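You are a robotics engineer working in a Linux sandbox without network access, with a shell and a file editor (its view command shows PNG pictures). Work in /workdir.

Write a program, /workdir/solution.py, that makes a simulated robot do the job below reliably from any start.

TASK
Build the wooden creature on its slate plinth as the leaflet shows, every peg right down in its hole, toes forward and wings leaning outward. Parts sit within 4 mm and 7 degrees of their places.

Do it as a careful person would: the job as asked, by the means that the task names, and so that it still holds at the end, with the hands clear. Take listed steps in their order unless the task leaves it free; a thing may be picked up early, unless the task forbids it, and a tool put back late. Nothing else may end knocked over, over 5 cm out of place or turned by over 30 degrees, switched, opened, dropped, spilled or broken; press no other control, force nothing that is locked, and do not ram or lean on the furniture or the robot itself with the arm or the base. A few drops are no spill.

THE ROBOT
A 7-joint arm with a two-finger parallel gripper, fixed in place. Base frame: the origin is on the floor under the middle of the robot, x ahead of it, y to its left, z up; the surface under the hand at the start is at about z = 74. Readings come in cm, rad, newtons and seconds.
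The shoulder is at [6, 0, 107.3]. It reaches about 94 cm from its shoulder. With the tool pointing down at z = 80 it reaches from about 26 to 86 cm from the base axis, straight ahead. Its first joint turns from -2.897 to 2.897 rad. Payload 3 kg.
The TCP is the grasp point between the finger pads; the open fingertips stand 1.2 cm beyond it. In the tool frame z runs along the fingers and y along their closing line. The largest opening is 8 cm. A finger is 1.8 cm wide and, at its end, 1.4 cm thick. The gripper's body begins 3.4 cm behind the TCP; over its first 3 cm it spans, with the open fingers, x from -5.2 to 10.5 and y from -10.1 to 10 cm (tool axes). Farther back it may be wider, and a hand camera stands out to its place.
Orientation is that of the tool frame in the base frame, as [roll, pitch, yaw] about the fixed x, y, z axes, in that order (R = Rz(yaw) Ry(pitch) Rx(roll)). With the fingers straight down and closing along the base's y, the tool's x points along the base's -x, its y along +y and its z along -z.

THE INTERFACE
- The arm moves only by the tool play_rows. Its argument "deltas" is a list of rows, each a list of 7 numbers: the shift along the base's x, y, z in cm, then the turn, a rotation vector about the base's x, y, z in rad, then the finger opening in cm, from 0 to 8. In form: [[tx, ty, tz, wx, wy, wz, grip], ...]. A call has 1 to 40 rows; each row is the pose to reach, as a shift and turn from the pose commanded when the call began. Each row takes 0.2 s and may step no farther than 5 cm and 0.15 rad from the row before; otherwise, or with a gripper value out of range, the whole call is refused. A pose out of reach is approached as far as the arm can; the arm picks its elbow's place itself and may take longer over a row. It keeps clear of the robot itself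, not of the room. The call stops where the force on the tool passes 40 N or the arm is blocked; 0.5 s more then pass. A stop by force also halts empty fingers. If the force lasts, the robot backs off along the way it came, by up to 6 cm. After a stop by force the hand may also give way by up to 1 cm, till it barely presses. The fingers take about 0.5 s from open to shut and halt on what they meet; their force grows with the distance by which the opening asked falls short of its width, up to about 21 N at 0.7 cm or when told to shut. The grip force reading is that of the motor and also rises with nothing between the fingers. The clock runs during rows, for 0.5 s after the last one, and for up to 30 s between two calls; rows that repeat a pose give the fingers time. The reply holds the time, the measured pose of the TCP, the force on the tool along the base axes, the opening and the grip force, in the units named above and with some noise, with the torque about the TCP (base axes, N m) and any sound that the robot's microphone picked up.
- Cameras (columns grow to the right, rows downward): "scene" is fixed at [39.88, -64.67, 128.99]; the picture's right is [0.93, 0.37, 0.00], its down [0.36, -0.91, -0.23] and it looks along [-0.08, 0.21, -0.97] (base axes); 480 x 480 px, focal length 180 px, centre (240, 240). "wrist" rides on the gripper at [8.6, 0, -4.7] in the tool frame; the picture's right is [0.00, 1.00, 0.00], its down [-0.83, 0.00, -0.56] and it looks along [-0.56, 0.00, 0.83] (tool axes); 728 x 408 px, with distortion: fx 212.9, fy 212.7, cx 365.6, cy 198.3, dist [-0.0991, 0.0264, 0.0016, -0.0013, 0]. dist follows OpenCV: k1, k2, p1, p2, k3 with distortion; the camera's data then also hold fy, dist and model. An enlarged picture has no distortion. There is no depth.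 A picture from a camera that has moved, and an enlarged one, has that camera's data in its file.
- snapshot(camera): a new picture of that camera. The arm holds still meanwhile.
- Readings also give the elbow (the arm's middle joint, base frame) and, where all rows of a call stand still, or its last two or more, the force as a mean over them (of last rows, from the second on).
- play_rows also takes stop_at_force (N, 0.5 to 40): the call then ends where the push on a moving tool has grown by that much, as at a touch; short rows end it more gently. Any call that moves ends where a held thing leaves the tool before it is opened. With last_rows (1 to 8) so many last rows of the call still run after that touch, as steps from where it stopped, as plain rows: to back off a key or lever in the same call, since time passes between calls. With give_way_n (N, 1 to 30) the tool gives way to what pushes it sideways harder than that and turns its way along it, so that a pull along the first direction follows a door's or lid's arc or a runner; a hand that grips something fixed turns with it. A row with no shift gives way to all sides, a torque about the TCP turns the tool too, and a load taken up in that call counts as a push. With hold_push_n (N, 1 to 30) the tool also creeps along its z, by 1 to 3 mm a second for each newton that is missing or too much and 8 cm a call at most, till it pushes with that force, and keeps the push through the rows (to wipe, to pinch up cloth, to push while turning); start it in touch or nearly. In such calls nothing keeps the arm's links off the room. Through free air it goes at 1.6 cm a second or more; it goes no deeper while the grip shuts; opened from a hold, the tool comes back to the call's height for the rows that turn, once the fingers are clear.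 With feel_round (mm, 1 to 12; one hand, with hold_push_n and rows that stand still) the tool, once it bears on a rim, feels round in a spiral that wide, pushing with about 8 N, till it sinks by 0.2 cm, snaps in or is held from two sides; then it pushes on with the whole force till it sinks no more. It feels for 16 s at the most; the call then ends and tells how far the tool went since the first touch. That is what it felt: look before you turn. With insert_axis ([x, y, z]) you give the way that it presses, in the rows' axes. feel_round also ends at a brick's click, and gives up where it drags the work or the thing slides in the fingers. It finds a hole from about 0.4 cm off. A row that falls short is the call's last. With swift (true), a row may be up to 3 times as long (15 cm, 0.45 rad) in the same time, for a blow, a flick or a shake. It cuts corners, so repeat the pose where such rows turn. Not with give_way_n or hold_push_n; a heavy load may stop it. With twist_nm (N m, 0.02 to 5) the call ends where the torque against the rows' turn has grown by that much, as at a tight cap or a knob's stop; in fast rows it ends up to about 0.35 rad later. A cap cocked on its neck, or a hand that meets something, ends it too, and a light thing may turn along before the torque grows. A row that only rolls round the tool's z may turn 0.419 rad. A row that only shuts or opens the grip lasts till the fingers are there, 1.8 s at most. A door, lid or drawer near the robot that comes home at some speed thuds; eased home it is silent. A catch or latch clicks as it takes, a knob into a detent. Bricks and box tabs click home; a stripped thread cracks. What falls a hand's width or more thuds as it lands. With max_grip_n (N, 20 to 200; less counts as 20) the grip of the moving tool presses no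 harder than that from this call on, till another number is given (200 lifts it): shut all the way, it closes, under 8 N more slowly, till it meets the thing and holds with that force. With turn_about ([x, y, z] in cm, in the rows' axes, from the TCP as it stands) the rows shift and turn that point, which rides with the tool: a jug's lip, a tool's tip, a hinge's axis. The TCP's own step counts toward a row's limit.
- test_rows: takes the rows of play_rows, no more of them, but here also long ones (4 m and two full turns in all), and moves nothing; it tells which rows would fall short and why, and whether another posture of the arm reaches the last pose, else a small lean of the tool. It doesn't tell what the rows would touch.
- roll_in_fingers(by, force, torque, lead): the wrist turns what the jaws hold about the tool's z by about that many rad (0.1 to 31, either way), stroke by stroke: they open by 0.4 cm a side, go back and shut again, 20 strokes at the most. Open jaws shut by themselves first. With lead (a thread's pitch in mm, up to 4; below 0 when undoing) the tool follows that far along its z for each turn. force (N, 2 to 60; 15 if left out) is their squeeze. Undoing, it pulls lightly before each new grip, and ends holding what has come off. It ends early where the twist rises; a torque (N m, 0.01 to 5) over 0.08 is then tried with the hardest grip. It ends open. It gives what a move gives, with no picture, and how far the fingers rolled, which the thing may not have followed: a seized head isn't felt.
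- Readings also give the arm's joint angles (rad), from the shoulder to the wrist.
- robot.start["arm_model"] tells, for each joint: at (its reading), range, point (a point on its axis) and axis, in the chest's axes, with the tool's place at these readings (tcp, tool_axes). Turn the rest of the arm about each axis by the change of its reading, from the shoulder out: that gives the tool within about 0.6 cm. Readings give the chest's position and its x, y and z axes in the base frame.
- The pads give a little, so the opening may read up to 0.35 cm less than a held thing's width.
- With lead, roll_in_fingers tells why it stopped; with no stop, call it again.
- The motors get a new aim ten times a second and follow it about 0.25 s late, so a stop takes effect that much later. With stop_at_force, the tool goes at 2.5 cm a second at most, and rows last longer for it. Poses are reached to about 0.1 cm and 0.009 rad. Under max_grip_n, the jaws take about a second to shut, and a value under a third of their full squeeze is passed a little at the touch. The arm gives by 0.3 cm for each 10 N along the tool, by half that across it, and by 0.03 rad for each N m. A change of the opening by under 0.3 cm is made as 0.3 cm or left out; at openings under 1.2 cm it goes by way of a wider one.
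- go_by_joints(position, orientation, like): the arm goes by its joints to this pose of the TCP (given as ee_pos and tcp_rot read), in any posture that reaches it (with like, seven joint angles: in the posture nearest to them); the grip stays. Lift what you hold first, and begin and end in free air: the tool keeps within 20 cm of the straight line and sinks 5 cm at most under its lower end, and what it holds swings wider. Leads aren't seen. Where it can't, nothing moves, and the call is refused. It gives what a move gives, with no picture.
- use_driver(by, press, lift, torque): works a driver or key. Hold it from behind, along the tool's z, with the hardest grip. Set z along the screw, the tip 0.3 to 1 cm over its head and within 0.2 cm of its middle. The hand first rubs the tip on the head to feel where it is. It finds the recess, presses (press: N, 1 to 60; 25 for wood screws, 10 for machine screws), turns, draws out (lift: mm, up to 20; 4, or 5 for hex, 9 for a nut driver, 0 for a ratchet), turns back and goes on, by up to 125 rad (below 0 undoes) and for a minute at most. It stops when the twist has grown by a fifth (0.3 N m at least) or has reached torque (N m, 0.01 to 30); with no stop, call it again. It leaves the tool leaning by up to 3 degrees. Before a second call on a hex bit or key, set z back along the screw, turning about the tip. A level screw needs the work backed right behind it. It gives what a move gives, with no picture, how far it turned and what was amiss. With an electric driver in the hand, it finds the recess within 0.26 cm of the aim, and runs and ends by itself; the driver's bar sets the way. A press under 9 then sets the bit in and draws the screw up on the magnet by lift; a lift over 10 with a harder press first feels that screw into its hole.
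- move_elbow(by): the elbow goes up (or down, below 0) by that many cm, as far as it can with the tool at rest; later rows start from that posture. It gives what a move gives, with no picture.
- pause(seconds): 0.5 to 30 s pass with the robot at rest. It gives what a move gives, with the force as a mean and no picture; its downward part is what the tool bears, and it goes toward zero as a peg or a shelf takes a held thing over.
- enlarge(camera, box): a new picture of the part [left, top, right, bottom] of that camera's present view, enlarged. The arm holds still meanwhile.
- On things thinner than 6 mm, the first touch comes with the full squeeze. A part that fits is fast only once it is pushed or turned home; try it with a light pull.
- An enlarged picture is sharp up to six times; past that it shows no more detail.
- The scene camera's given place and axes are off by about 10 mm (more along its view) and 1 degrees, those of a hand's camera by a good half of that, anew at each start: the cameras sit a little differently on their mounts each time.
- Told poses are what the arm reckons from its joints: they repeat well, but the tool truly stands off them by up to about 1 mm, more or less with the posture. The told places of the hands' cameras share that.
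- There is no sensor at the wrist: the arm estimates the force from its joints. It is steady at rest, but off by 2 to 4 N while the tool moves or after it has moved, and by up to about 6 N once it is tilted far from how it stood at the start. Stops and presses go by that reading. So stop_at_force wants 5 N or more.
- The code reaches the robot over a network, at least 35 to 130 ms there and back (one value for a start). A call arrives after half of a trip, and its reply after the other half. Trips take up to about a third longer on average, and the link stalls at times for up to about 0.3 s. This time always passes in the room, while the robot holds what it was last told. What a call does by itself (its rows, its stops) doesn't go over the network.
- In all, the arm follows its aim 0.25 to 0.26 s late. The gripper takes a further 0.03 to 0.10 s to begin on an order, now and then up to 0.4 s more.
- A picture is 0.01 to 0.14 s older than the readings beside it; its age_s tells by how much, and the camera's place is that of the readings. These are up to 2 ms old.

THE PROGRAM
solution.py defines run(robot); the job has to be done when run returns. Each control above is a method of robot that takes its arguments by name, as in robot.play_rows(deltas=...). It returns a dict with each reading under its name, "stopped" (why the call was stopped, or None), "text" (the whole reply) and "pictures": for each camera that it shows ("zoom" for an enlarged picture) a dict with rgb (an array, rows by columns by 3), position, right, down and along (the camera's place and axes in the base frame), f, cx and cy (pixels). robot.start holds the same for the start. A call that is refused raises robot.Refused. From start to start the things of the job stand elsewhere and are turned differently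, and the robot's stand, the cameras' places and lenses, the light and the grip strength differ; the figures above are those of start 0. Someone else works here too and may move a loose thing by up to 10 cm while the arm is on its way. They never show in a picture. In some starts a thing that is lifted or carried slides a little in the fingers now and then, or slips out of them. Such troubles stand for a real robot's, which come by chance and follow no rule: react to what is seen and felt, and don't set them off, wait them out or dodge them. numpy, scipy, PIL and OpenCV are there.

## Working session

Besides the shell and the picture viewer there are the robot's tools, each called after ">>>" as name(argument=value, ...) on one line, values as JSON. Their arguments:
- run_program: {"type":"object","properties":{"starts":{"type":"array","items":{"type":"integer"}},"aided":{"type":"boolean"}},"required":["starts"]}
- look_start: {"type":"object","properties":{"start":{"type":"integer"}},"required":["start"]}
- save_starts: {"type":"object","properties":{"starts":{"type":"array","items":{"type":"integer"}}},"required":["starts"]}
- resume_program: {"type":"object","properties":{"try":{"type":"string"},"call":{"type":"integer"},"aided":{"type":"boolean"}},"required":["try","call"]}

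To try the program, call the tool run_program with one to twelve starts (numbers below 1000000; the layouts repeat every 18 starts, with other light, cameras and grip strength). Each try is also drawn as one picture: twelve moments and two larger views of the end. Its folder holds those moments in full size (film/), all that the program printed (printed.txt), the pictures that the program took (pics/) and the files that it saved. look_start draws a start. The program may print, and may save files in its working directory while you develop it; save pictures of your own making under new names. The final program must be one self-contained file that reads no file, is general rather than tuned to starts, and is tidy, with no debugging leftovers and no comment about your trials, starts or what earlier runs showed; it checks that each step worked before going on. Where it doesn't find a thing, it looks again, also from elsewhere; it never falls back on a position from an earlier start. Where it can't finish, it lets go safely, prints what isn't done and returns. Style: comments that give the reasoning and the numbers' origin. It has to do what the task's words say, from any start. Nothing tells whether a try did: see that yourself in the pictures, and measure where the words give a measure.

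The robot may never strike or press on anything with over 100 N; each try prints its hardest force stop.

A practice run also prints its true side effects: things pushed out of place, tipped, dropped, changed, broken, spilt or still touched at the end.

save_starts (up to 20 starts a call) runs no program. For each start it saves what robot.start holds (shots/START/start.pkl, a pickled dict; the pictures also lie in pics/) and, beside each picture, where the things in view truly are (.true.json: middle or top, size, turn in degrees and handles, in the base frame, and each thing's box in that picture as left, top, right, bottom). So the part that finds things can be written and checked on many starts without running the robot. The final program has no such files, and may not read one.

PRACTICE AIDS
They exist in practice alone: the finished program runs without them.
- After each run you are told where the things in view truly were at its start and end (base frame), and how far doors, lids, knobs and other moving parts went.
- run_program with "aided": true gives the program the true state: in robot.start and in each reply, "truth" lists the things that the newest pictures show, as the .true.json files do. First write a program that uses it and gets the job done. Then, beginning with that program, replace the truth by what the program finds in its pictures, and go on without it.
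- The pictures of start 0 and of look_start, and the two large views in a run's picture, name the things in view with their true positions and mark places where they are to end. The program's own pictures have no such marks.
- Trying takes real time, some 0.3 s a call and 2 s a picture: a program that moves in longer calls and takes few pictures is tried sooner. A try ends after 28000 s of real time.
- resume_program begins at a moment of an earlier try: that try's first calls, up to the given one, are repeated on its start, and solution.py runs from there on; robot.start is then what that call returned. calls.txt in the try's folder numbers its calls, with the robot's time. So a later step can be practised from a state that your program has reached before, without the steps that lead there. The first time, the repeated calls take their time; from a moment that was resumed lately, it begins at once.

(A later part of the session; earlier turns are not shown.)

```bash
cd /workdir/dev; cat rt2.py; cat build.sh; cat src/00*.py src/10_geometry.py src/20_models.py
```

```text
# rt2.py K...: plays the planning through offline, with perfect moves
from lib import *
import time
G=src(); G0=G['Builder'].build.__globals__; globals().update(G); G0['log']=lambda *a: print(' ',k,*a) if 'in the way' in a[0] else None
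for k in sys.argv[1:]:
    w=mockshop(G,int(k)); B=Builder(w); R=B.router; t0=time.time(); out=[]
    def fake(thing,views,move):
        out.append((thing.shape.name,move))
        if not np.isfinite(move.cost): raise Trouble('NONE')
        thing.T,thing.into=move.goal if move.firm else shifted(move.goal,-SPARE*EZ),move.into
    def seat_it(thing,seat): thing.seat=seat
    B.move=fake; B.inspect=lambda t:None; B.check_seat=seat_it; n=0
    while B.open_seats():
        thing,seat=B.next_job(); out.clear()
        try:
            if seat: B.install(thing,seat)
            else: B.checked.add(thing); B.make_way(thing)
        except Trouble: pass
        n+=len(out)
        if out and (len(out)>1 or out[0][1].cost>6.5 or not seat): print(k,'' if seat else 'EARLY',thing.shape.name,' | '.join(('' if nm==thing.shape.name else nm+' ')+m.dev for nm,m in out),flush=True)
        if seat and not thing.seat: print(k,'FAILED',thing.shape.name); thing.T,thing.seat,thing.into=B.goal(seat)[1],seat,None
    print(k,'moves',n,'time',round(time.time()-t0),flush=True)
#!/bin/bash
# build.sh [final|extra.py]
cd /workdir
if [ "$1" = final ]; then cat dev/src/*.py | grep -v '# DEV$' | cat -s | python -c "
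import sys,re; s=sys.stdin.read(); s=re.sub(r'\n+(?=(class |def |# -----|@))(?<!\n\n\n)',lambda m:'\n\n\n' if len(m.group(0))>1 else m.group(0),s); s=re.sub(r'(# -{20,} .*)\n+',r'\1\n\n',s); sys.stdout.write(s)" > solution.py
else cat dev/src/*.py dev/recorder.py > solution.py; [ -n "$1" ] && cat "$1" >> solution.py; fi
python -c "import ast;ast.parse(open('solution.py').read())" && wc -l solution.py
"""Builds the wooden creature on its slate plinth, in the order of the leaflet.

Every part has a measured model. The wrist camera is calibrated on the plinth, the parts are
found by colour and their models are fitted to the pictures' edges. For each part a grasp is
chosen that is clear of everything both where it lies and where it goes; if there is none, the
part is first stood in its holder on the parts board or laid down anew. Its place in the fingers
is measured before it is set in, and its seat is checked afterwards.

Units: cm, rad, N. Poses are 4 x 4 matrices. A part's own frame has x toward the creature's nose,
y to its left and z up, and its origin is where the part bears on the one below it.
"""
import functools
import itertools
import sys

import cv2
import numpy as np
from scipy.ndimage import grey_dilation
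from scipy.optimize import least_squares
from scipy.spatial import ConvexHull
from scipy.spatial.transform import Rotation

EX, EY, EZ = np.eye(3)


class Trouble(Exception):
    """A step did not work; the caller may try it another way."""


# ---------------------------------------------------------------------------- geometry

def unit(v):
    v = np.asarray(v, float)
    return v / np.maximum(np.linalg.norm(v, axis=-1, keepdims=True), 1e-12)


def turn(vector):
    return cv2.Rodrigues(np.asarray(vector, float))[0]


def turn_vector(R):
    return Rotation.from_matrix(R).as_rotvec()


def turn_onto(a, b):
    """The shortest turn that takes direction a onto direction b."""
    axis = np.cross(a, b)
    if np.linalg.norm(axis) < 1e-9:
        axis = np.cross(a, np.eye(3)[np.argmin(np.abs(a))])
    return turn(unit(axis) * np.arccos(np.clip(np.dot(unit(a), unit(b)), -1, 1)))


def level(azimuth):
    return np.array([np.cos(azimuth), np.sin(azimuth), 0])


def pose(p=(0, 0, 0), R=np.eye(3)):
    T = np.eye(4)
    T[:3, :3], T[:3, 3] = R, p
    return T


def inverse(T):
    return pose(-T[:3, :3].T @ T[:3, 3], T[:3, :3].T)


def carry(T, points):
    return np.asarray(points) @ T[:3, :3].T + T[:3, 3]


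def shifted(T, by):
    return pose(T[:3, 3] + by, T[:3, :3])


def turned_about(T, R, centre):
    return pose(centre + R @ (T[:3, 3] - centre), R @ T[:3, :3])


def heading(T):
    return np.arctan2(T[1, 0], T[0, 0])


def between(A, B, t):
    R = turn(t * turn_vector(B[:3, :3] @ A[:3, :3].T)) @ A[:3, :3]
    return pose(A[:3, 3] + t * (B[:3, 3] - A[:3, 3]), R)


def apart(A, B):
    """Distance and angle between two poses."""
    cosine = ((A[:3, :3] * B[:3, :3]).sum() - 1) / 2
    return np.linalg.norm(A[:3, 3] - B[:3, 3]), np.arccos(np.clip(cosine, -1, 1))


def convex_pieces(outline):
    """Cuts a counter-clockwise polygon into convex ones; gives lists of its corner numbers."""
    def left(a, b, c):
        (ux, uy), (vx, vy) = outline[b] - outline[a], outline[c] - outline[a]
        return ux * vy - uy * vx

    def split(ring):
        n = len(ring)
        hollow = [k for k in range(n) if left(ring[k - 1], ring[k], ring[(k + 1) % n]) < -1e-9]
        if not hollow:
            return [ring]
        ring = ring[hollow[0]:] + ring[:hollow[0]]
        a = ring[0]
        for k in sorted(range(2, n - 1), key=lambda k: np.linalg.norm(outline[ring[k]] - outline[a])):
            b = ring[k]
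            inward = left(a, ring[1], b) > 0 or left(ring[-1], a, b) > 0
            crossed = any(left(a, b, c) * left(a, b, d) < 0 and left(c, d, a) * left(c, d, b) < 0
                          for c, d in zip(ring, ring[1:] + [a]))
            if inward and not crossed:
                return split(ring[:k + 1]) + split(ring[k:] + [a])
        return [ring]
    return split(list(range(len(outline))))


def rectangle(length, width, z, x=0.0, y=0.0):
    return np.array([[x + sx * length / 2, y + sy * width / 2, z]
                     for sx, sy in ((1, -1), (1, 1), (-1, 1), (-1, -1))])


def circle(radius, z, x=0.0, y=0.0, n=20):
    a = np.arange(n) * 2 * np.pi / n
    return np.c_[x + radius * np.cos(a), y + radius * np.sin(a), np.full(n, z)]


def section(x, half, low, high, bevel=None):
    """A cross-section at x: a rectangle, or an octagon with its corners cut by bevel = (across, up)."""
    side = [(half, low), (half, high)]
    if bevel:
        side = [(half - bevel[0], low), (half, low + bevel[1]), (half, high - bevel[1]), (half - bevel[0], high)]
    return np.array([(x, y, z) for y, z in side] + [(x, -y, z) for y, z in side[::-1]])


def thinned(points, step):
    return points[np.unique(np.round(points / step), axis=0, return_index=True)[1]]


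class Shape:
    """A rigid thing: convex pieces (to draw it and to hide things) and the edges that show.

    An edge is an OUTLINE, seen where one of its two faces is turned away from the camera, a RIM,
    where a face meets a dark hole, or a SEAM, where a peg leaves the painted wood.
    """
    OUTLINE, RIM, SEAM = range(3)

    def __init__(self, name, colour):
        self.name, self.colour, self.pieces, self.edges, self.peg_length = name, colour, [], [], 0.0

    def _edge(self, a, b, n1, n2, kind, colour, rounding=0.0):
        self.edges.append((a, b, n1, n2, kind, colour or self.colour, rounding))

    def loft(self, rings, colour=None, rounding=0.0, pieces=None):
        """A solid through rings of corresponding corners, each counter-clockwise about the way on."""
        rings = np.asarray(rings, float)
        ahead = np.roll(rings, -1, 1)
        sides = unit(np.cross(ahead[1:] - rings[:-1], rings[1:] - ahead[:-1]))
        caps = unit(np.cross(rings, ahead).sum(1))
        faces = np.concatenate([-caps[:1, None] + 0 * sides[:1], sides, caps[-1:, None] + 0 * sides[:1]])
        for i, k in np.ndindex(rings.shape[:2]):
            self._edge(rings[i, k], ahead[i, k], faces[i, k], faces[i + 1, k], self.OUTLINE, colour, rounding)
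            if i:
                self._edge(rings[i - 1, k], rings[i, k], faces[i, k - 1], faces[i, k], self.OUTLINE, colour, rounding)
        for corners in pieces or [slice(None)]:
            self.pieces.append((rings[:, corners].reshape(-1, 3), colour or self.colour))
        return self

    def box(self, xs, ys, zs, colour=None):
        return self.loft([rectangle(np.ptp(xs), np.ptp(ys), z, np.mean(xs), np.mean(ys)) for z in zs], colour)

    def plate(self, outline, thickness, colour=None, lean=0.0):
        """A counter-clockwise (x, z) outline sawn from a board; lean is its shift in y per cm of height."""
        outline = np.asarray(outline, float)
        x, z = outline.T
        rings = [np.c_[x, side * thickness / 2 + lean * z, z] for side in (1, -1)]
        return self.loft(rings, colour, 0.08, convex_pieces(outline))

    def peg(self, length, width, root, tip, x=0.0):
        """A square peg from height root to height tip; its end is chamfered by 0.18 over 0.25 cm."""
        rings = [rectangle(length, width, root, x), rectangle(length, width, tip - np.sign(tip - root) * 0.25, x),
                 rectangle(length - 0.36, width - 0.36, tip, x)]
        self.loft(rings if tip > root else rings[::-1], "peg")
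        for a, b in zip(rings[0], np.roll(rings[0], -1, 0)):
            self._edge(a, b, unit(np.cross(b - a, EZ)), np.sign(root - tip) * EZ, self.SEAM, "peg")
        return self

    def hole(self, ring):
        for a, b in zip(ring, np.roll(ring, -1, 0)):
            self._edge(a, b, EZ, unit(np.cross(EZ, b - a)), self.RIM, None)
        return self

    def done(self, step=0.15, pale=None):
        """Samples the edges and works out the pieces' planes. pale(x, z) tells where teal gives way to cream."""
        a, b, n1, n2, kind, colour, rounding = map(np.array, zip(*self.edges))
        counts = np.ceil(np.linalg.norm(b - a, axis=1) / step).astype(int)
        k = np.repeat(np.arange(len(a)), counts)
        t = np.concatenate([(np.arange(n) + 0.5) / n for n in counts])[:, None]
        at, colour = a[k] + t * (b - a)[k], colour[k]
        if pale:
            colour = np.where(pale(at[:, 0], at[:, 2]) & (colour == "teal"), "any", colour)
        self.samples = dict(at=at, along=unit(b - a)[k], n1=n1[k], n2=n2[k], kind=kind[k], colour=colour,
                            rounding=rounding[k])
        self.hulls = [ConvexHull(p) for p, _ in self.pieces]
        self.planes = [np.unique(h.equations.round(5), axis=0) for h in self.hulls]
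        self.corners = np.vstack([p for p, _ in self.pieces])
        self.patches = self.pieces
        self.middle = (self.corners.min(0) + self.corners.max(0)) / 2
        self.radius = np.linalg.norm(self.corners - self.middle, axis=1).max()
        cones = np.array([[*h.points[k], h.points.mean(0)] for h in self.hulls for k in h.simplices])
        self.centre_of_mass = np.average(cones.mean(1), 0, np.abs(np.linalg.det(cones[:, :3] - cones[:, 3:])))
        return self

    @functools.lru_cache(maxsize=None)
    def skin(self, step):
        """Points on the surface, about a step apart."""
        points = []
        for hull in self.hulls:
            for corners in hull.points[hull.simplices]:
                n = int(1.5 * np.linalg.norm(corners - np.roll(corners, 1, 0), axis=1).max() / step) + 1
                i, j = np.triu_indices(n + 1)
                points.append(np.c_[i, j - i, n - j] / n @ corners)
        return np.vstack([self.corners, thinned(np.vstack(points), step)])

    def resting(self, down):
        """The way down once the shape is laid on a flat top with about that side down."""
        planes = ConvexHull(self.corners).equations
        height = -(planes[:, :3] @ self.centre_of_mass + planes[:, 3])
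        for _ in range(4):      # it topples from facet to facet of its hull, toward the one below its weight
            down = planes[np.argmax(planes[:, :3] @ down / height), :3]
        return down

    def hides(self, eye, points, slack=0.03):
        """Which points are hidden from the eye by this shape (all in its own frame)."""
        hidden = np.zeros(len(points), bool)
        for planes in self.planes:
            d0 = points @ planes[:, :3].T + planes[:, 3] + slack
            d1 = planes[:, :3] @ eye + planes[:, 3] + slack
            t = d0 / np.where(np.abs(d0 - d1) < 1e-9, 1e-9, d0 - d1)
            enter = np.where(d0 > 0, np.where(d1 > 0, 2, t), 0).max(1)
            leave = np.where((d0 <= 0) & (d1 > 0), t, 1).min(1)
            hidden |= enter < leave
        return hidden


class Thing:
    """A shape and where it is. into is the thing that its peg stands in; takes are a holder's parts."""

    def __init__(self, shape, T, into=None, takes=()):
        self.shape, self.T, self.into, self.takes, self.seat = shape, T, into, takes, None

    @property
    def middle(self):
        return carry(self.T, self.shape.middle)


# ---------------------------------------------------------------------------- the kit, as measured in close-ups

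TABLE, MAT, PLINTH_HEIGHT = 74.0, 74.6, 2.6
PLAY = 0.08                     # a hole is so much wider than its peg
LEAN = 0.286                    # a wing leans outward by 16 degrees from its peg


def part(shape, rests, pinches, peg_length=0.0, pale=None):
    """Adds how a part may lie (ways down, the steady ones first) and where it may be pinched.

    A pinch is a point, the closing line through it and a cost: 0 for broad parallel faces.
    """
    shape.done(pale=pale)
    shape.peg_length, shape.pinches = peg_length, pinches
    shape.steady = 4 if shape.name in ("body", "head") else 2
    settled = [shape.resting(down) for down in rests]
    shape.rests = [s if s @ down > 0.7 else down for s, down in zip(settled, rests)]
    return shape


def raised(degrees):
    """The x axis, raised toward z."""
    return turn(-np.radians(degrees) * EY) @ EX


def wing(name, side):
    shape = Shape(name, "purple").plate(
        [(-1.26, 0), (1.28, 0), (1.4, 1.89), (0.91, 4.36), (-0.09, 6.5), (-2.3, 7.7), (-5.32, 7.88), (-4.29, 6.4),
         (-4.67, 5.04), (-3.28, 4.7), (-3.18, 3.23), (-1.89, 2.8), (-1.29, 1.28)], 0.6, lean=side * LEAN)
    normal = unit(EY - side * LEAN * EZ)
    return part(shape.peg(1.8, 0.6, 0, -1.8), (EY, -EY),
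                [((x, side * LEAN * z, z), line, cost) for x, z, line, cost in (
                    (-0.2, 4.2, normal, 0), (-1.0, 5.6, normal, 0), (0, 0.9, EX, 0.4), (-1.1, 3.9, raised(7), 0.4))], 1.8)


def crest(name, colour, outline, peg):
    height = outline[4][1]
    return part(Shape(name, colour).plate(outline, 0.68).peg(peg, 0.68, 0, -1.8), (EY, -EY),
                [((-0.1, 0, 0.42 * height), EY, 0), ((-0.05, 0, 0.25 * height), raised(6), 1)], 1.8)


def ruff_ring(z):
    """Twelve lobes, each traced by four corners."""
    return circle(1, z, n=48) * np.c_[np.tile([[2.61], [2.52], [2.3], [2.52]], (12, 2)), np.ones(48)]


def body():
    shape = Shape("body", "teal").loft([section(*s, bevel=(0.5, 0.69)) for s in (
        (-6.89, 2.35, 1.74, 3.24), (-6.53, 2.56, 0.92, 4.15), (-5.68, 2.78, 0.21, 5), (-4.08, 2.8, 0, 5),
        (5.76, 2.8, 0, 5), (6.38, 2.6, 0.43, 4.42), (6.89, 2.5, 1.37, 3.73))])
    for length, width, x, y in ((1.4, 1.2, 4.35, 0), (1.8, 0.6, 1.45, 1.6), (1.8, 0.6, 1.45, -1.6),
                                (1.4, 0.7, -0.56, 0), (0.9, 0.7, -2.71, 0), (1.2, 1.0, -4.65, 0)):
        shape.hole(rectangle(length + PLAY, width + PLAY, 5, x, y))
    return part(shape, (-EZ, EZ, EY, -EY), [((0.1, 0, 3.3), EY, 0), ((0.1, 0, 1.7), EY, 0.3), ((0.1, 1.3, 2.5), EZ, 0.5),
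                                            ((0.1, -1.3, 2.5), EZ, 0.5)],
                1.1, lambda x, z: (x > 6) & (z < 4) | (z < 1.2) & (x > -4))


def head():
    shape = Shape("head", "teal").loft([section(x - HEAD_HOLE, *s) for x, *s in (
        (-3.39, 1.19, 0.7, 2.63), (-2.79, 1.9, 0, 3.4), (-0.12, 1.9, 0, 3.4), (2.91, 1.19, 0.21, 2.01),
        (3.39, 0.89, 0.6, 1.51))], rounding=0.08)
    for y in (-1.05, 1.05):
        shape.hole(circle(0.44, 3.4, HORN_X, y))
    return part(shape, (-EZ, EZ, EY, -EY, -EX),
                [((-1.1 - HEAD_HOLE, 0, 1.9), EY, 0), ((-1.1 - HEAD_HOLE, 0, 1.7), EZ, 0.3),
                 ((-HEAD_HOLE, 0, 1.1), EX, 1)], 1.2, lambda x, z: (x + HEAD_HOLE > -0.3) & (z < 0.9))


HEAD_HOLE = -1.45               # the hole under the head, from the head's middle
HORN_X = -1.81 - HEAD_HOLE
BODY_X = -0.1                   # the body's middle over the plinth's

FRONT_LEG = part(
    Shape("front leg", "teal").plate([(-1, 0), (1.6, 0), (1.4, 0.7), (0.6, 1), (0.5, 2), (0.92, 3.4), (1, 4.6),
                                      (-1.38, 4.6), (-1.4, 3.8), (-1, 2.4), (-1.1, 1)], 1.4)
    .peg(1, 1, 0, -1.2).peg(1, 1, 4.6, 5.7, -0.2), (EY, -EY, -EZ, EZ, EX, -EX),
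    [((-0.2, 0, 4.1), raised(-2), 0.1), ((-0.2, 0, 3.9), EY, 0), ((-0.2, 0, 5.1), EX, 0.5), ((-0.2, 0, 5.1), EY, 0.5)],
    1.2, lambda x, z: (x > 0.3) & (z < 0.65))
HIND_LEG = part(
    Shape("hind leg", "teal").plate([(-1.2, 0), (2.15, 0), (1.9, 0.73), (0.4, 0.93), (0.3, 1.7), (1.4, 2.73),
                                     (1.8, 3.8), (1.6, 4.6), (-2, 4.6), (-2.3, 3.65), (-2.1, 2.6), (-1.33, 1.62),
                                     (-1.4, 0.8)], 1.4)
    .peg(1.6, 1, 0, -1.2).peg(1.6, 1, 4.6, 5.7, -0.2), (EY, -EY, -EZ, EZ, EX, -EX),
    [((-0.25, 0, 3.65), raised(13), 0.4), ((-0.27, 0, 3.7), raised(-18), 0.4), ((-0.2, 0, 3.8), EY, 0),
     ((-0.2, 0, 5.1), EX, 0.3), ((-0.2, 0, 5.1), EY, 0.2)], 1.2, lambda x, z: (x > 0.7) & (z < 0.65))
NECK = part(
    Shape("neck", "teal").loft([rectangle(2.6, 2.43, 0), rectangle(2.64, 2.5, 1.55, 0.85),
                                rectangle(2.25, 2.15, 3.2, 1.58)], rounding=0.15)
    .peg(1.4, 1.2, 0, -1.8).peg(1, 1, 3.2, 5.2, 1.6), (EY, -EY, -EZ, EZ, EX, -EX),
    [((1.6, 0, 4.1), EX, 0), ((1.6, 0, 4.1), EY, 0.2), ((0.8, 0, 1.3), EY, 0.4), ((0.85, 0, 1.5), raised(-29), 0.6)],
    1.8, lambda x, z: x - 0.43 * z > 0.6)
# The neck's cream front takes up a third of it, too much to be passed over when its colours are drawn.
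NECK.patches = NECK.pieces[1:] + [(np.vstack([rectangle(1.95, 2.43, 0, -0.32), rectangle(1.9, 2.5, 1.55, 0.45),
                                              rectangle(1.6, 2.15, 3.2, 1.25)]), "teal"),
                                  (np.vstack([rectangle(0.65, 2.43, 0, 0.98), rectangle(0.75, 2.5, 1.55, 1.8),
                                              rectangle(0.65, 2.15, 3.2, 2.38)]), "pale")]
TAIL = part(
    Shape("tail", "teal").plate([(-1.3, 0), (0.83, 0), (0.23, 1.21), (-1.66, 1.56), (-2.83, 2.19), (-3.32, 3.3),
                                 (-4.6, 3.0), (-4.06, 1.51), (-2.74, 0.36)], 1.2)
    .plate([(-4.6, 3.2), (-3.35, 3.25), (-2.1, 4.96), (-3.06, 5.15), (-2.65, 6.99), (-3.79, 6.35), (-4.51, 8.05),
            (-4.99, 6.33), (-6.13, 7.05), (-5.57, 5.19), (-6.63, 5.32), (-5.64, 3.58)], 1.2, "orange")
    .peg(1.2, 1, 0, -1.8), (EY, -EY),
    [((-0.5, 0, 0.8), EY, 0), ((-1.8, 0, 1.0), EY, 0.2), ((-3.5, 0, 2.3), EY, 0.3), ((-4.2, 0, 4.6), EY, 0.2),
     ((-4.1, 0, 3.2), EX, 1)], 1.8)
RED_CREST = crest("red crest", "red", [(-0.98, 0), (0.98, 0), (0.8, 1.33), (0.04, 2.48), (-0.86, 3.18), (-1.17, 1.38)], 1.4)
ORANGE_CREST = crest("orange crest", "orange",
                     [(-0.73, 0), (0.73, 0), (0.66, 0.92), (0.06, 1.73), (-0.61, 2.2), (-0.81, 1.06)], 0.9)
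LEFT_WING, RIGHT_WING = wing("left wing", 1), wing("right wing", -1)
HORN = part(
    Shape("horn", "cream").loft([circle(r, z) for r, z in ((0.73, 0), (0.73, 1.2), (0.43, 2.55), (0.15, 3.5))])
    .loft([circle(r, z) for r, z in ((0.11, -1.3), (0.4, -0.9), (0.4, 0))]), (-EY,), [((0, 0, 0.6), EX, 0)], 1.3)
RUFF = part(Shape("ruff", "yellow").loft([ruff_ring(0), ruff_ring(0.8)]).hole(rectangle(1.06, 1.06, 0.8)), (-EZ,),
            [((0, 0, 0.4), EY, 0), ((0, 0, 0.4), EX, 0)], 2.0)
BODY, HEAD, WINGS = body(), head(), (LEFT_WING, RIGHT_WING)

PLINTH = Shape("plinth", "any").box((-8.5, 8.5), (-4.8, 4.8), (-PLINTH_HEIGHT, 0))
for hole_length, hole_x, hole_y in ((1, 4, 1.5), (1, 4, -1.5), (1.6, -3.4, 1.5), (1.6, -3.4, -1.5)):
    PLINTH.hole(rectangle(hole_length + PLAY, 1 + PLAY, 0, hole_x, hole_y))
PLINTH.done()

# The leaflet's steps. A seat is a part, what bears it, and its place on that.
STEPS = [
    [(FRONT_LEG, PLINTH, (4, 1.5, 0)), (FRONT_LEG, PLINTH, (4, -1.5, 0))],
    [(HIND_LEG, PLINTH, (-3.4, 1.5, 0)), (HIND_LEG, PLINTH, (-3.4, -1.5, 0))],
    [(BODY, PLINTH, (BODY_X, 0, 4.6))],
    [(RED_CREST, BODY, (-0.56, 0, 5))],
    [(ORANGE_CREST, BODY, (-2.71, 0, 5))],
    [(TAIL, BODY, (-4.65, 0, 5))],
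    [(NECK, BODY, (4.35, 0, 5))],
    [(LEFT_WING, BODY, (1.45, 1.6, 5)), (RIGHT_WING, BODY, (1.45, -1.6, 5))],
    [(RUFF, NECK, (1.6, 0, 3.2))],
    [(HEAD, NECK, (1.6, 0, 4.0))],
    [(HORN, HEAD, (HORN_X, 1.05, 3.4)), (HORN, HEAD, (HORN_X, -1.05, 3.4))],
]
KIT = [seat[0] for step in STEPS for seat in step]


def holder(length, width, height, round_hole=False):
    """A block on the board whose top, like a seat, is at its origin."""
    shape = Shape("holder", "holder").box((-length / 2, length / 2), (-width / 2, width / 2), (-height, 0))
    shape.hole(circle(0.44, 0) if round_hole else rectangle(length - 1.5, width - 1.1, 0))
    return shape.done()


def board_fittings(board):
    """The holders of the parts board. Its frame is on the mat, under the middle of the plinth's place."""
    return [Thing(holder(*size), board @ pose((x, y, size[2])), None, takes) for takes, size, places in (
        ((FRONT_LEG,), (2.57, 2.18, 1.2), ((14.5, -6.5), (22, -6.5))),
        ((HIND_LEG,), (3.17, 2.18, 1.2), ((-15, -6.5), (-23.5, -6.5))),
        ((LEFT_WING, RIGHT_WING), (3.38, 1.77, 1.8), ((-27, -16.5), (29.5, -16.5))),
        ((HORN,), (1.97, 1.97, 1.3, True), ((32.5, 2.5), (30.5, -6.5))),
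        ((NECK,), (2.98, 2.38, 1.8), ((16, -16.5),)),
        ((TAIL,), (2.77, 2.18, 1.8), ((-13, -16.5),)),
        ((RED_CREST,), (2.97, 1.88, 1.8), ((-32, -6.5),)),
        ((ORANGE_CREST,), (2.47, 1.88, 1.8), ((-32.5, 2.5),)),
        ((RUFF,), (2.6, 2.6, 0.9), ((25.5, 2.5),))) for x, y in places]


BOARD_X, BOARD_Y = (-38, 38), (-22.5, 7.5)
BOARD = (Shape("board", "grey").box(BOARD_X, BOARD_Y, (TABLE - MAT, 0))
         .box((-37.9, -36.7), (-13.5, -1.5), (0, 1.8), "holder").box((36.7, 37.9), (-13.5, -1.5), (0, 1.8), "holder")
         .done(1.0))
# The leaflet leans against the wall behind the board. Beyond the board's ends stand other things.
SURROUNDINGS = (Shape("surroundings", "any")
                .loft([rectangle(44, 40, -0.6, 4.7, -45), rectangle(44, 21, 26.5, 4.7, -54.5)])
                .box((-90, 90), (-70, -46), (-0.6, 90)).box((-90, -44.5), (-14, 12), (-0.6, 4.5))
                .box((-90, -37), (-46, -27.5), (-0.6, 3)).box((48, 90), (-46, -20), (-0.6, 12)).done(10.0))

# The gripper in the tool frame; a finger's y starts at its pad's face.
PAD_X, PAD_Z = 0.9, (-0.5, 1.2)
FINGER = (Shape("finger", "any").box((-PAD_X, PAD_X), (0, 1.4), PAD_Z)
          .loft([rectangle(2.1, 0.9, -2.1, 0, 1.95), rectangle(1.8, 0.6, -0.5, 0, 1.1)])
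          .box((-1.05, 1.05), (1.2, 2.4), (-3.4, -2.1)).done(1.0))
HAND = (Shape("hand", "any").box((-2, 2), (-10.1, 10.1), (-10.8, -3.4)).box((-5.2, -2), (-1.5, 1.5), (-8.1, -4.3))
        .box((7.1, 10.5), (-1.3, 1.3), (-8.1, -4.8)).box((2, 7.7), (-1.3, 1.3), (-10, -6))
        .box((-7.3, 7.3), (-7.3, 7.3), (-16, -11)).done(5.0))
PALM = Shape("palm", "any").box((-2, 2), (-10.1, 10.1), (-10.8, -3.4)).done(5.0)


def finger_poses(opening):
    return pose((0, opening / 2, 0)), pose((0, -opening / 2, 0), turn(np.pi * EZ))

cat: 'src/00*.py': No such file or directory
```

```bash
cd /workdir/dev; export OMP_NUM_THREADS=1; (python rt2.py 0 2 3 4 5 6 7 8 > /tmp/rt_a.txt 2>&1 &) ; (python rt2.py 9 12 13 14 15 16 17 1 > /tmp/rt_b.txt 2>&1 &) ; cat src/30_vision.py
```

```text
# ---------------------------------------------------------------------------- pictures

def ramp(x, low, high):
    return np.clip((x - low) / (high - low), 0, 1)


def tint(rgb):
    """Redness, blueness and lightness of colours that are scaled so that the grey mat reads 100."""
    r, g, b = np.moveaxis(np.log(np.maximum(rgb, 0) + 10), -1, 0)
    return r - g, b - g, (r + g + b) / 3 - np.log(110)


def likeness(colour, rgb):
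    """From 0 to 1, how much pixels look like a paint. The ramps lie between the paints' measured tints."""
    red, blue, light = tint(rgb)
    if colour == "teal":
        return ramp(-red, 0.2, 0.45)
    if colour == "purple":
        return ramp(blue, 0.15, 0.35) * ramp(red, 0.03, 0.15)
    if colour == "yellow":
        return ramp(-blue, 0.6, 0.85) * ramp(-red, -0.42, -0.3)
    if colour == "orange":
        return ramp(red - blue, 0.95, 1.25) * ramp(red, 0.3, 0.42) * ramp(-blue - 0.7 * red, 0.0, 0.2)
    if colour == "red":
        return ramp(red, 0.65, 0.9)
    if colour in ("peg", "holder"):
        return ramp(red - blue, 0.15, 0.35) * ramp(-red, -0.9, -0.7) * ramp(-blue, 0.0, 0.1)
    if colour == "cream":
        return ramp(red - blue, 0.05, 0.14) * ramp(-red, -0.3, -0.2) * ramp(-blue, 0.0, 0.06)
    if colour == "grey":
        return ramp(-np.hypot(red, blue), -0.22, -0.1)
    return np.ones_like(light)


class View:
    """A picture as an ideal pinhole camera would have taken it, and that camera's pose."""

    def __init__(self, picture, mount=np.eye(4), grey=(130, 130, 130), blockers=()):
        self.f, self.centre = picture["f"], np.array([picture["cx"], picture["cy"]]) - 0.5
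        self.raw = picture["rgb"]
        if picture.get("dist") is not None:
            lens = np.array([[self.f, 0, self.centre[0]], [0, picture["fy"], self.centre[1]], [0, 0, 1]])
            ideal = lens.copy()
            ideal[1, 1] = self.f
            self.raw = cv2.undistort(self.raw, lens, np.asarray(picture["dist"], float), None, ideal)
        self.size = np.array(self.raw.shape[1::-1])
        axes = Rotation.from_matrix(np.c_[picture["right"], picture["down"], picture["along"]]).as_matrix()
        self.told = pose(picture["position"], axes)
        self.T = self.told @ mount
        self.blockers = list(blockers)      # the gripper, and what it holds
        self.balance(grey)

    def balance(self, grey):
        self.rgb = cv2.GaussianBlur(self.raw.astype(np.float32), (0, 0), 0.7) * (100 / np.float32(grey))
        self.masks = {}

    def project(self, points, T=None):
        """Pixels and depths."""
        T = self.T if T is None else T
        local = (points - T[:3, 3]) @ T[:3, :3]
        depth = np.maximum(local[..., 2], 0.5)
        return self.centre + self.f * local[..., :2] / depth[..., None], depth

    def on_level(self, pixels, z):
        ray = np.insert((np.asarray(pixels) - self.centre) / self.f, 2, 1, axis=-1) @ self.T[:3, :3].T
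        return self.T[:3, 3] + ray * ((z - self.T[2, 3]) / np.minimum(ray[..., 2:], -1e-3))

    def shows(self, pixels, border=2):
        return np.all((pixels > border) & (pixels < self.size - 1 - border), axis=-1)

    def sample(self, pixels, image=None):
        pixels = pixels.astype(np.float32)
        return cv2.remap(self.rgb if image is None else image, pixels[..., 0], pixels[..., 1],
                         cv2.INTER_LINEAR, borderMode=cv2.BORDER_REPLICATE)

    def mask(self, colour):
        if colour not in self.masks:
            like = likeness(colour, self.rgb)
            if colour == "cream":   # its hue is nearly the table's, but it holds more blue than what is around it
                size = int(2.2 * self.f / (self.T[2, 3] - TABLE)) | 1
                blue = cv2.GaussianBlur(np.log(self.rgb[..., 2] + 10), (0, 0), 1)
                like *= ramp(cv2.morphologyEx(blue, cv2.MORPH_TOPHAT, np.ones((size, size))), 0.07, 0.17)
            self.masks[colour] = like.astype(np.float32)
        return self.masks[colour]

    def paint(self, shape):
        return self.mask(shape.colour) + (self.mask("orange") if shape is TAIL else 0)

    def outlines(self, shape, T):
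        """The outlines of the shape's colours in the picture, the far ones first."""
        seen = sorted(((*self.project(carry(T, corners)), colour) for corners, colour in shape.patches),
                      key=lambda patch: -patch[1].mean())
        return [(cv2.convexHull(pixels.astype(np.float32))[:, 0], colour) for pixels, _, colour in seen]

    def covered(self, things, margin=0, bare=True):
        """The pixels that these things take up; without bare, only those with the things' main paint."""
        image = np.zeros(self.raw.shape[:2], np.uint8)
        for thing in things:
            for outline, colour in self.outlines(thing.shape, thing.T):
                cv2.fillConvexPoly(image, np.round(outline).astype(np.int32), int(bare or colour not in ("peg", "pale")))
        return cv2.dilate(image, np.ones((2 * margin + 1,) * 2)) > 0


# ---------------------------------------------------------------------------- fitting models to edges

def in_the_way(view, shape, T, others):
    """Those of the other things that may hide a part of the shape."""
    eye, middle = view.T[:3, 3], carry(T, shape.middle)
    sight = middle - eye
    return [other for other in [*view.blockers, *others] if np.linalg.norm(
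        other.middle - eye - sight * np.clip((other.middle - eye) @ sight / (sight @ sight), 0, 1)
    ) < shape.radius + other.shape.radius]


def visible_edges(view, shape, T, others=()):
    """The edge samples that the view should show: their numbers, their places, and the way outward."""
    s = shape.samples
    eye = carry(inverse(T), view.T[:3, 3])
    sight = unit(eye - s["at"])
    f1, f2 = (s["n1"] * sight).sum(1), (s["n2"] * sight).sum(1)
    outline = s["kind"] == Shape.OUTLINE
    k = np.flatnonzero(np.where(outline, f1 * f2 < 0, f1 > 0.2) & (np.abs((s["along"] * sight).sum(1)) < 0.95))
    k = k[view.shows(view.project(carry(T, s["at"][k]))[0], 6)]
    k = k[~shape.hides(eye, s["at"][k])]
    n1, n2, kind = s["n1"][k], s["n2"][k], s["kind"][k, None]
    out = unit(np.cross(s["along"][k], sight[k]))
    out *= np.sign((out * np.where(kind == Shape.OUTLINE, n1 + n2, n2)).sum(1))[:, None]
    # A rounded edge stands back from the sharp one by its radius times this.
    back = ((n1 + n2) * out).sum(1) / np.maximum(1 + (n1 * n2).sum(1), 0.3) - 1
    at = s["at"][k] - out * (s["rounding"][k] * np.maximum(back, 0))[:, None]
    clear = np.ones(len(k), bool)
    for other in in_the_way(view, shape, T, others):
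        into = inverse(other.T)
        clear &= ~other.shape.hides(carry(into, view.T[:3, 3]), carry(into @ T, at + 0.3 * sight[k]), -0.03)
    return k[clear], at[clear], out[clear]


def in_sight(view, shape, T, others):
    """Whether the view should show enough of the shape's edges (4 cm of them) to judge by."""
    return len(visible_edges(view, shape, T, others)[0]) > 26


def match_edges(view, shape, T, reach, others=()):
    """Searches across each visible edge, up to reach cm either way, for its image.

    Gives the samples' numbers and own places, the pixels found, the search directions and weights.
    """
    k, at, out = visible_edges(view, shape, T, others)
    if len(k) == 0:
        return k, at, np.zeros((0, 2)), np.zeros((0, 2)), np.zeros(0)
    s = shape.samples
    u, depth = view.project(carry(T, at))
    along = unit(view.project(carry(T, at + 0.01 * s["along"][k]))[0] - u)
    normal = np.c_[along[:, 1], -along[:, 0]]
    normal *= np.sign((normal * (view.project(carry(T, at + 0.01 * out))[0] - u)).sum(1))[:, None]
    span = max(reach * view.f / np.median(depth), 1.5)
    step = max(0.75, span / 16)
    half = int(np.ceil(span / step))
    offsets = np.arange(-half - 4, half + 5) * step
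    line = u[:, None] + offsets[None, :, None] * normal[:, None]
    rgb = sum(view.sample(line + t * along[:, None]) for t in (-1.5, 0, 1.5)) / 3
    red, blue, light = tint(rgb)

    def jump(x, d):
        return x[:, 4 + d:x.shape[1] - 4 + d] - x[:, 4 - d:x.shape[1] - 4 - d]

    kind, colour = s["kind"][k, None], s["colour"][k]
    # Shadows change lightness alone, so along outlines a change of hue counts for more.
    strength = np.where(kind == Shape.RIM, np.maximum(-jump(light, 2), 0),
                        np.sqrt(jump(red, 2) ** 2 + jump(blue, 2) ** 2 + 0.3 * jump(light, 2) ** 2))
    like = np.ones(light.shape)
    for c in set(colour):
        like[colour == c] = likeness(c, rgb[colour == c])
    painted = (colour != "any")[:, None] & (kind != Shape.RIM)
    fits = np.where(painted, (0.1 + 0.9 * like[:, :-8]) * (1 - 0.65 * like[:, 8:]), 0.5)
    score = strength / (strength + 0.12) * fits
    best = (score * np.exp(-0.4 * (offsets[4:-4] / span) ** 2) * (1 + 0.1 * np.log(strength + 0.01))).argmax(1)
    # Blur mixes the two sides' colours, so the edge lies at the centre of the change in plain RGB.
    rows = np.arange(len(k))[:, None]
    near = rgb[rows, best[:, None] + np.arange(9)]
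    slope = np.maximum((np.diff(near, axis=1) * unit(near[:, 6] - near[:, 2])[:, None]).sum(2), 0) ** 2
    slope *= np.exp(-0.5 * ((np.arange(8) - 3.5) / 2.5) ** 2)
    found = offsets[best + 4] + step * (slope @ (np.arange(8) - 3.5)) / (slope.sum(1) + 1e-6)
    return k, at, u + found[:, None] * normal, normal, ramp(score[rows[:, 0], best], 0.05, 0.3)


def fit(shape, T, views, others=(), reaches=(0.5, 0.3, 0.15, 0.1), spread=(1, 1, 1, 0.3, 0.3, 0.3), prior=None,
        frame=None, floor=None):
    """Moves a model until its edges lie on those of the views; gives its pose and the share that agrees.

    spread says how far it may be from the prior pose: shifts of the frame's origin and turns about
    it, in the frame's axes (if left out, the model's middle with the base's axes). floor gives the
    height under points, for a thing that lies loose.
    """
    prior = T if prior is None else prior
    frame = pose(carry(prior, shape.middle)) if frame is None else frame
    axes, pivot = frame[:3, :3], carry(inverse(prior), frame[:3, 3])
    stiffness = 1 / np.square(spread)
    agree = 0.0
    for reach in reaches:
        matches = [(v, *match_edges(v, shape, T, reach, others)[1:]) for v in views]
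        if sum(len(m[1]) for m in matches) < 10:
            return T, 0.0
        for _ in range(5):
            rows, errors, weights, pixels = [], [], [], []
            for view, at, found, normal, weight in matches:
                X = carry(T, at)
                u, depth = view.project(X)
                g = np.c_[normal, -(normal * (u - view.centre)).sum(1) / view.f] @ view.T[:3, :3].T
                rows.append(np.c_[g @ axes, np.cross(X - carry(T, pivot), g) @ axes])
                errors.append((normal * (found - u)).sum(1) * depth / view.f)
                weights.append(weight)
                pixels.append(depth / view.f)
            J, e, w = np.vstack(rows), np.concatenate(errors), np.concatenate(weights)
            # Neighbouring samples share their errors, so each counts as good to 0.7 mm only.
            robust = w / (1 + (e / max(0.3 * reach, 0.03)) ** 2) ** 2 / 0.07 ** 2
            gone = np.r_[(carry(T, pivot) - frame[:3, 3]) @ axes, turn_vector(T[:3, :3] @ prior[:3, :3].T) @ axes]
            normal_matrix, pull = J.T @ (robust[:, None] * J) + np.diag(stiffness), J.T @ (robust * e) - stiffness * gone
            if floor:
                X = carry(T, shape.corners)
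                gaps = X[:, 2] - floor(X)
                low = gaps < gaps.min() + 0.05
                row = np.r_[axes[2], np.cross(X[low].mean(0) - carry(T, pivot), EZ) @ axes]
                weight = 300 / (1 + (max(gaps.min(), 0) / 0.3) ** 2) ** 2      # it may lie on something else
                normal_matrix, pull = normal_matrix + weight * np.outer(row, row), pull - weight * gaps.min() * row
            x = np.linalg.solve(normal_matrix, pull)
            T = shifted(turned_about(T, turn(axes @ x[3:]), carry(T, pivot)), axes @ x[:3])
        agree = float(np.mean((w > 0.3) & (np.abs(e) < 0.045 + 0.5 * np.concatenate(pixels))))
    return T, agree


def paint_share(shape, T, views, others):
    """How well the shape's paint fills its outline (three quarters count as all) and ends there."""
    within, around = [], []
    for view in views:
        depth = view.project(carry(T, shape.middle))[1]
        near = [other for other in in_the_way(view, shape, T, others) if other.shape.name != "holder"]
        hidden = view.covered([other for other in near if view.project(other.middle)[1] < depth])
        whole = [view.covered([Thing(shape, T), *near * beside], int(margin * view.f / depth) + 1)
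                 for beside, margin in ((0, 0.7), (1, 0.1))]
        within.append(view.paint(shape)[view.covered([Thing(shape, T)], bare=False) & ~hidden])
        around.append(view.paint(shape)[whole[0] & ~whole[1]])
    within, around = (np.concatenate([*shares, [0]]).mean() for shares in (within, around))
    return min(1, within / (0.55 if shape is HORN else 0.75)) * (1 - around)


def overlap(a, b):
    """Whether a good part of one thing lies inside the other."""
    for one, other in ((a, b), (b, a)):
        if np.linalg.norm(one.middle - other.middle) < one.shape.radius + other.shape.radius:
            points = carry(inverse(other.T) @ one.T, one.shape.skin(0.4))
            if np.mean(np.any([(points @ p[:, :3].T + p[:, 3]).max(1) < 0.15 for p in other.shape.planes], 0)) > 0.2:
                return True
    return False


# ---------------------------------------------------------------------------- finding things

def best_match(features, templates, angles):
    """Slides turned templates over feature maps of the same scale; gives score, row, column and angle.

    Each template is a function of the template's own x and y in cells; its weights add up to zero.
    """
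    best = (-np.inf, 0, 0, 0)
    for angle in angles:
        score = sum(cv2.filter2D(feature.astype(np.float32), -1, template(angle).astype(np.float32))
                    for feature, template in zip(features, templates))
        best = max(best, (score.max(), *np.unravel_index(score.argmax(), score.shape), angle))
    return best


def contrast(inside, around, cell, half):
    """A template that takes the mean over some rectangles less the mean over the rest of others."""
    grid = np.stack(np.meshgrid(*[np.arange(-round(half / cell), round(half / cell) + 1) * cell] * 2, indexing="ij"), -1)

    def template(angle):
        x, y = np.moveaxis(grid @ turn(angle * EZ)[:2, :2], -1, 0)
        first, second = (np.any([(x > a) & (x < b) & (y > c) & (y < d) for a, b, c, d in boxes], 0)
                         for boxes in (inside, around))
        return first / first.sum() - (second & ~first) / (second & ~first).sum()
    return template


def from_above(view, T, cell, half):
    """The picture laid onto the level square around T; gives its tints and the cells' places."""
    steps = np.arange(-half, half + cell / 2, cell)
    places = carry(T, np.stack(np.broadcast_arrays(steps[:, None], steps, 0.0), -1))
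    pixels, depth = view.project(places)
    seen = view.shows(pixels) & (depth > 1)
    return [np.where(seen, t, np.median(t[seen]) if seen.any() else 0) for t in tint(view.sample(pixels))], places


def find_board(view):
    """The mat is less warm in hue than the table around it and has teal things on it; the plinth is darker."""
    (red, blue, light), places = from_above(view, pose((40, 0, MAT)), 1.0, 90)
    mat, plinth = (*BOARD_X, *BOARD_Y), (-8.5, 8.5, -4.8, 4.8)
    middling = ramp(blue - red - np.median(blue - red), 0.08, 0.25) * ramp(np.median(light) - light, -0.7, -0.4)
    dark = np.minimum(cv2.medianBlur(light.astype(np.float32), 5) - cv2.blur(light, (25, 25)), 0).clip(-0.3)
    score, i, j, angle = best_match((middling + 4 * ramp(-red, 0.25, 0.45), -dark),
                                    (contrast([mat], [(-43, 43, -25, 13)], 1.0, 50),
                                     contrast([plinth], [(-12, 12, -9, 7.5)], 1.0, 50)), np.radians(np.arange(0, 360, 3)))
    return pose(places[i, j], turn(angle * EZ)), score


def find_plinth(view, near, within):
    """Looks for the four dark holes, up to some cm from where they are expected."""
    (_, _, light), places = from_above(view, near, 0.15, within + 6)
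    holes = [(x - l / 2, x + l / 2, y - 0.54, y + 0.54) for x, l in ((4, 1.08), (-3.4, 1.68)) for y in (-1.5, 1.5)]
    dark = np.minimum(cv2.morphologyEx(light, cv2.MORPH_BLACKHAT, np.ones((15, 15))), 0.5)
    score, i, j, angle = best_match([dark], [contrast(holes, [(-6, 6.5, -3.3, 3.3)], 0.15, 7.5)], np.arange(-7, 8) * 0.035)
    return pose(places[i, j], near[:3, :3] @ turn(angle * EZ)), score


def calibrate(views, plinth, mount):
    """The camera's true mount and the plinth's pose that together explain all views of the plinth.

    With each view comes the plinth's pose as fitted to it alone, in the camera's frame.
    """
    matches = [match_edges(view, PLINTH, view.T @ T, 0.1)[1:] for view, T in views]

    def unpack(x):
        return pose(x[:3], turn(x[3:6])), pose(x[6:9], turn(x[9] * EZ))

    def misfit(x, scale):
        mount, plinth = unpack(x)
        errors = []
        for (view, _), (at, found, normal, weight) in zip(views, matches):
            pixels, depth = view.project(carry(plinth, at), view.told @ mount)
            errors.append(((found - pixels) * normal).sum(1) * depth / view.f * weight)
        errors = np.concatenate(errors) / scale
        errors = scale * np.sign(errors) * np.sqrt(np.log1p(errors ** 2))       # stray matches count little
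        # Weak priors: the mount is off by about 6 mm and 0.6 degrees, and the plinth stands on the mat.
        return np.r_[errors, 0.1 * x[:3], 6 * x[3:6], 3 * (x[8] - MAT - PLINTH_HEIGHT)]

    x = np.r_[mount[:3, 3], turn_vector(mount[:3, :3]), plinth[:3, 3], heading(plinth)]
    for scale in (1.0, 0.25, 0.06):
        x = least_squares(misfit, x, args=[scale]).x
    return unpack(x)


def silhouette_guesses(view, shape, spot, floor):
    """For each way the shape may lie near the spot, the poses whose outline matches the paint best, with scores."""
    centre, depth = view.project(spot)
    scale = 6 * depth / view.f                      # 6 pixels to the cm are enough for this
    half = int(6 * (1.5 * shape.radius + 2))
    crop = np.array([[scale, 0, half - scale * centre[0]], [0, scale, half - scale * centre[1]]])
    paint, peg = (cv2.warpAffine(cv2.blur(mask, (max(1, round(1 / scale)),) * 2), crop, (2 * half + 1,) * 2)
                  for mask in (view.paint(shape), view.mask("peg")))
    guesses = []
    for down in shape.rests:
        lying = turn_onto(down, -EZ)
        best = []
        for yaw in np.arange(24) * np.pi / 12:
            R = turn(yaw * EZ) @ lying
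            T = pose(spot - R @ shape.middle, R)
            T[2, 3] += floor - carry(T, shape.corners)[:, 2].min()
            outlines = [(outline * scale, colour) for outline, colour in view.outlines(shape, T)]
            corners = np.vstack([outline for outline, _ in outlines])
            corner, size = corners.min(0) - 4, np.ceil(np.ptp(corners, axis=0)).astype(int) + 9
            if size.max() > 2 * half:
                continue
            image = np.zeros(size[::-1], np.uint8)
            for outline, colour in outlines:
                cv2.fillConvexPoly(image, np.round(16 * (outline - corner)).astype(np.int32),
                                   {"peg": 1, "pale": 3}.get(colour, 2), shift=4)
            inside, pegs = image == 2, image == 1
            if inside.sum() < 20:
                continue
            ring = (cv2.dilate(image, np.ones((7, 7))) > 0) & ~inside
            score = cv2.matchTemplate(paint, np.float32(inside / inside.sum() - ring / ring.sum()), cv2.TM_CCORR)
            if pegs.sum() > 10:
                score += 0.15 * (cv2.matchTemplate(peg, np.float32(pegs / pegs.sum()), cv2.TM_CCORR) - 0.7)
            _, top, _, place = cv2.minMaxLoc(score)
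            middle = carry(T, shape.middle)
            moved = view.project(middle)[0] + (np.array(place) - crop[:, 2] - corner) / scale
            best.append((top, shifted(T, view.on_level(moved, middle[2]) - middle)))
        peaks = [g for g, before, after in zip(best, best[-1:] + best, best[1:] + best[:1])
                 if g[0] >= max(before[0], after[0])]
        guesses += sorted(peaks, key=lambda g: -g[0])[:3]
    return guesses
```

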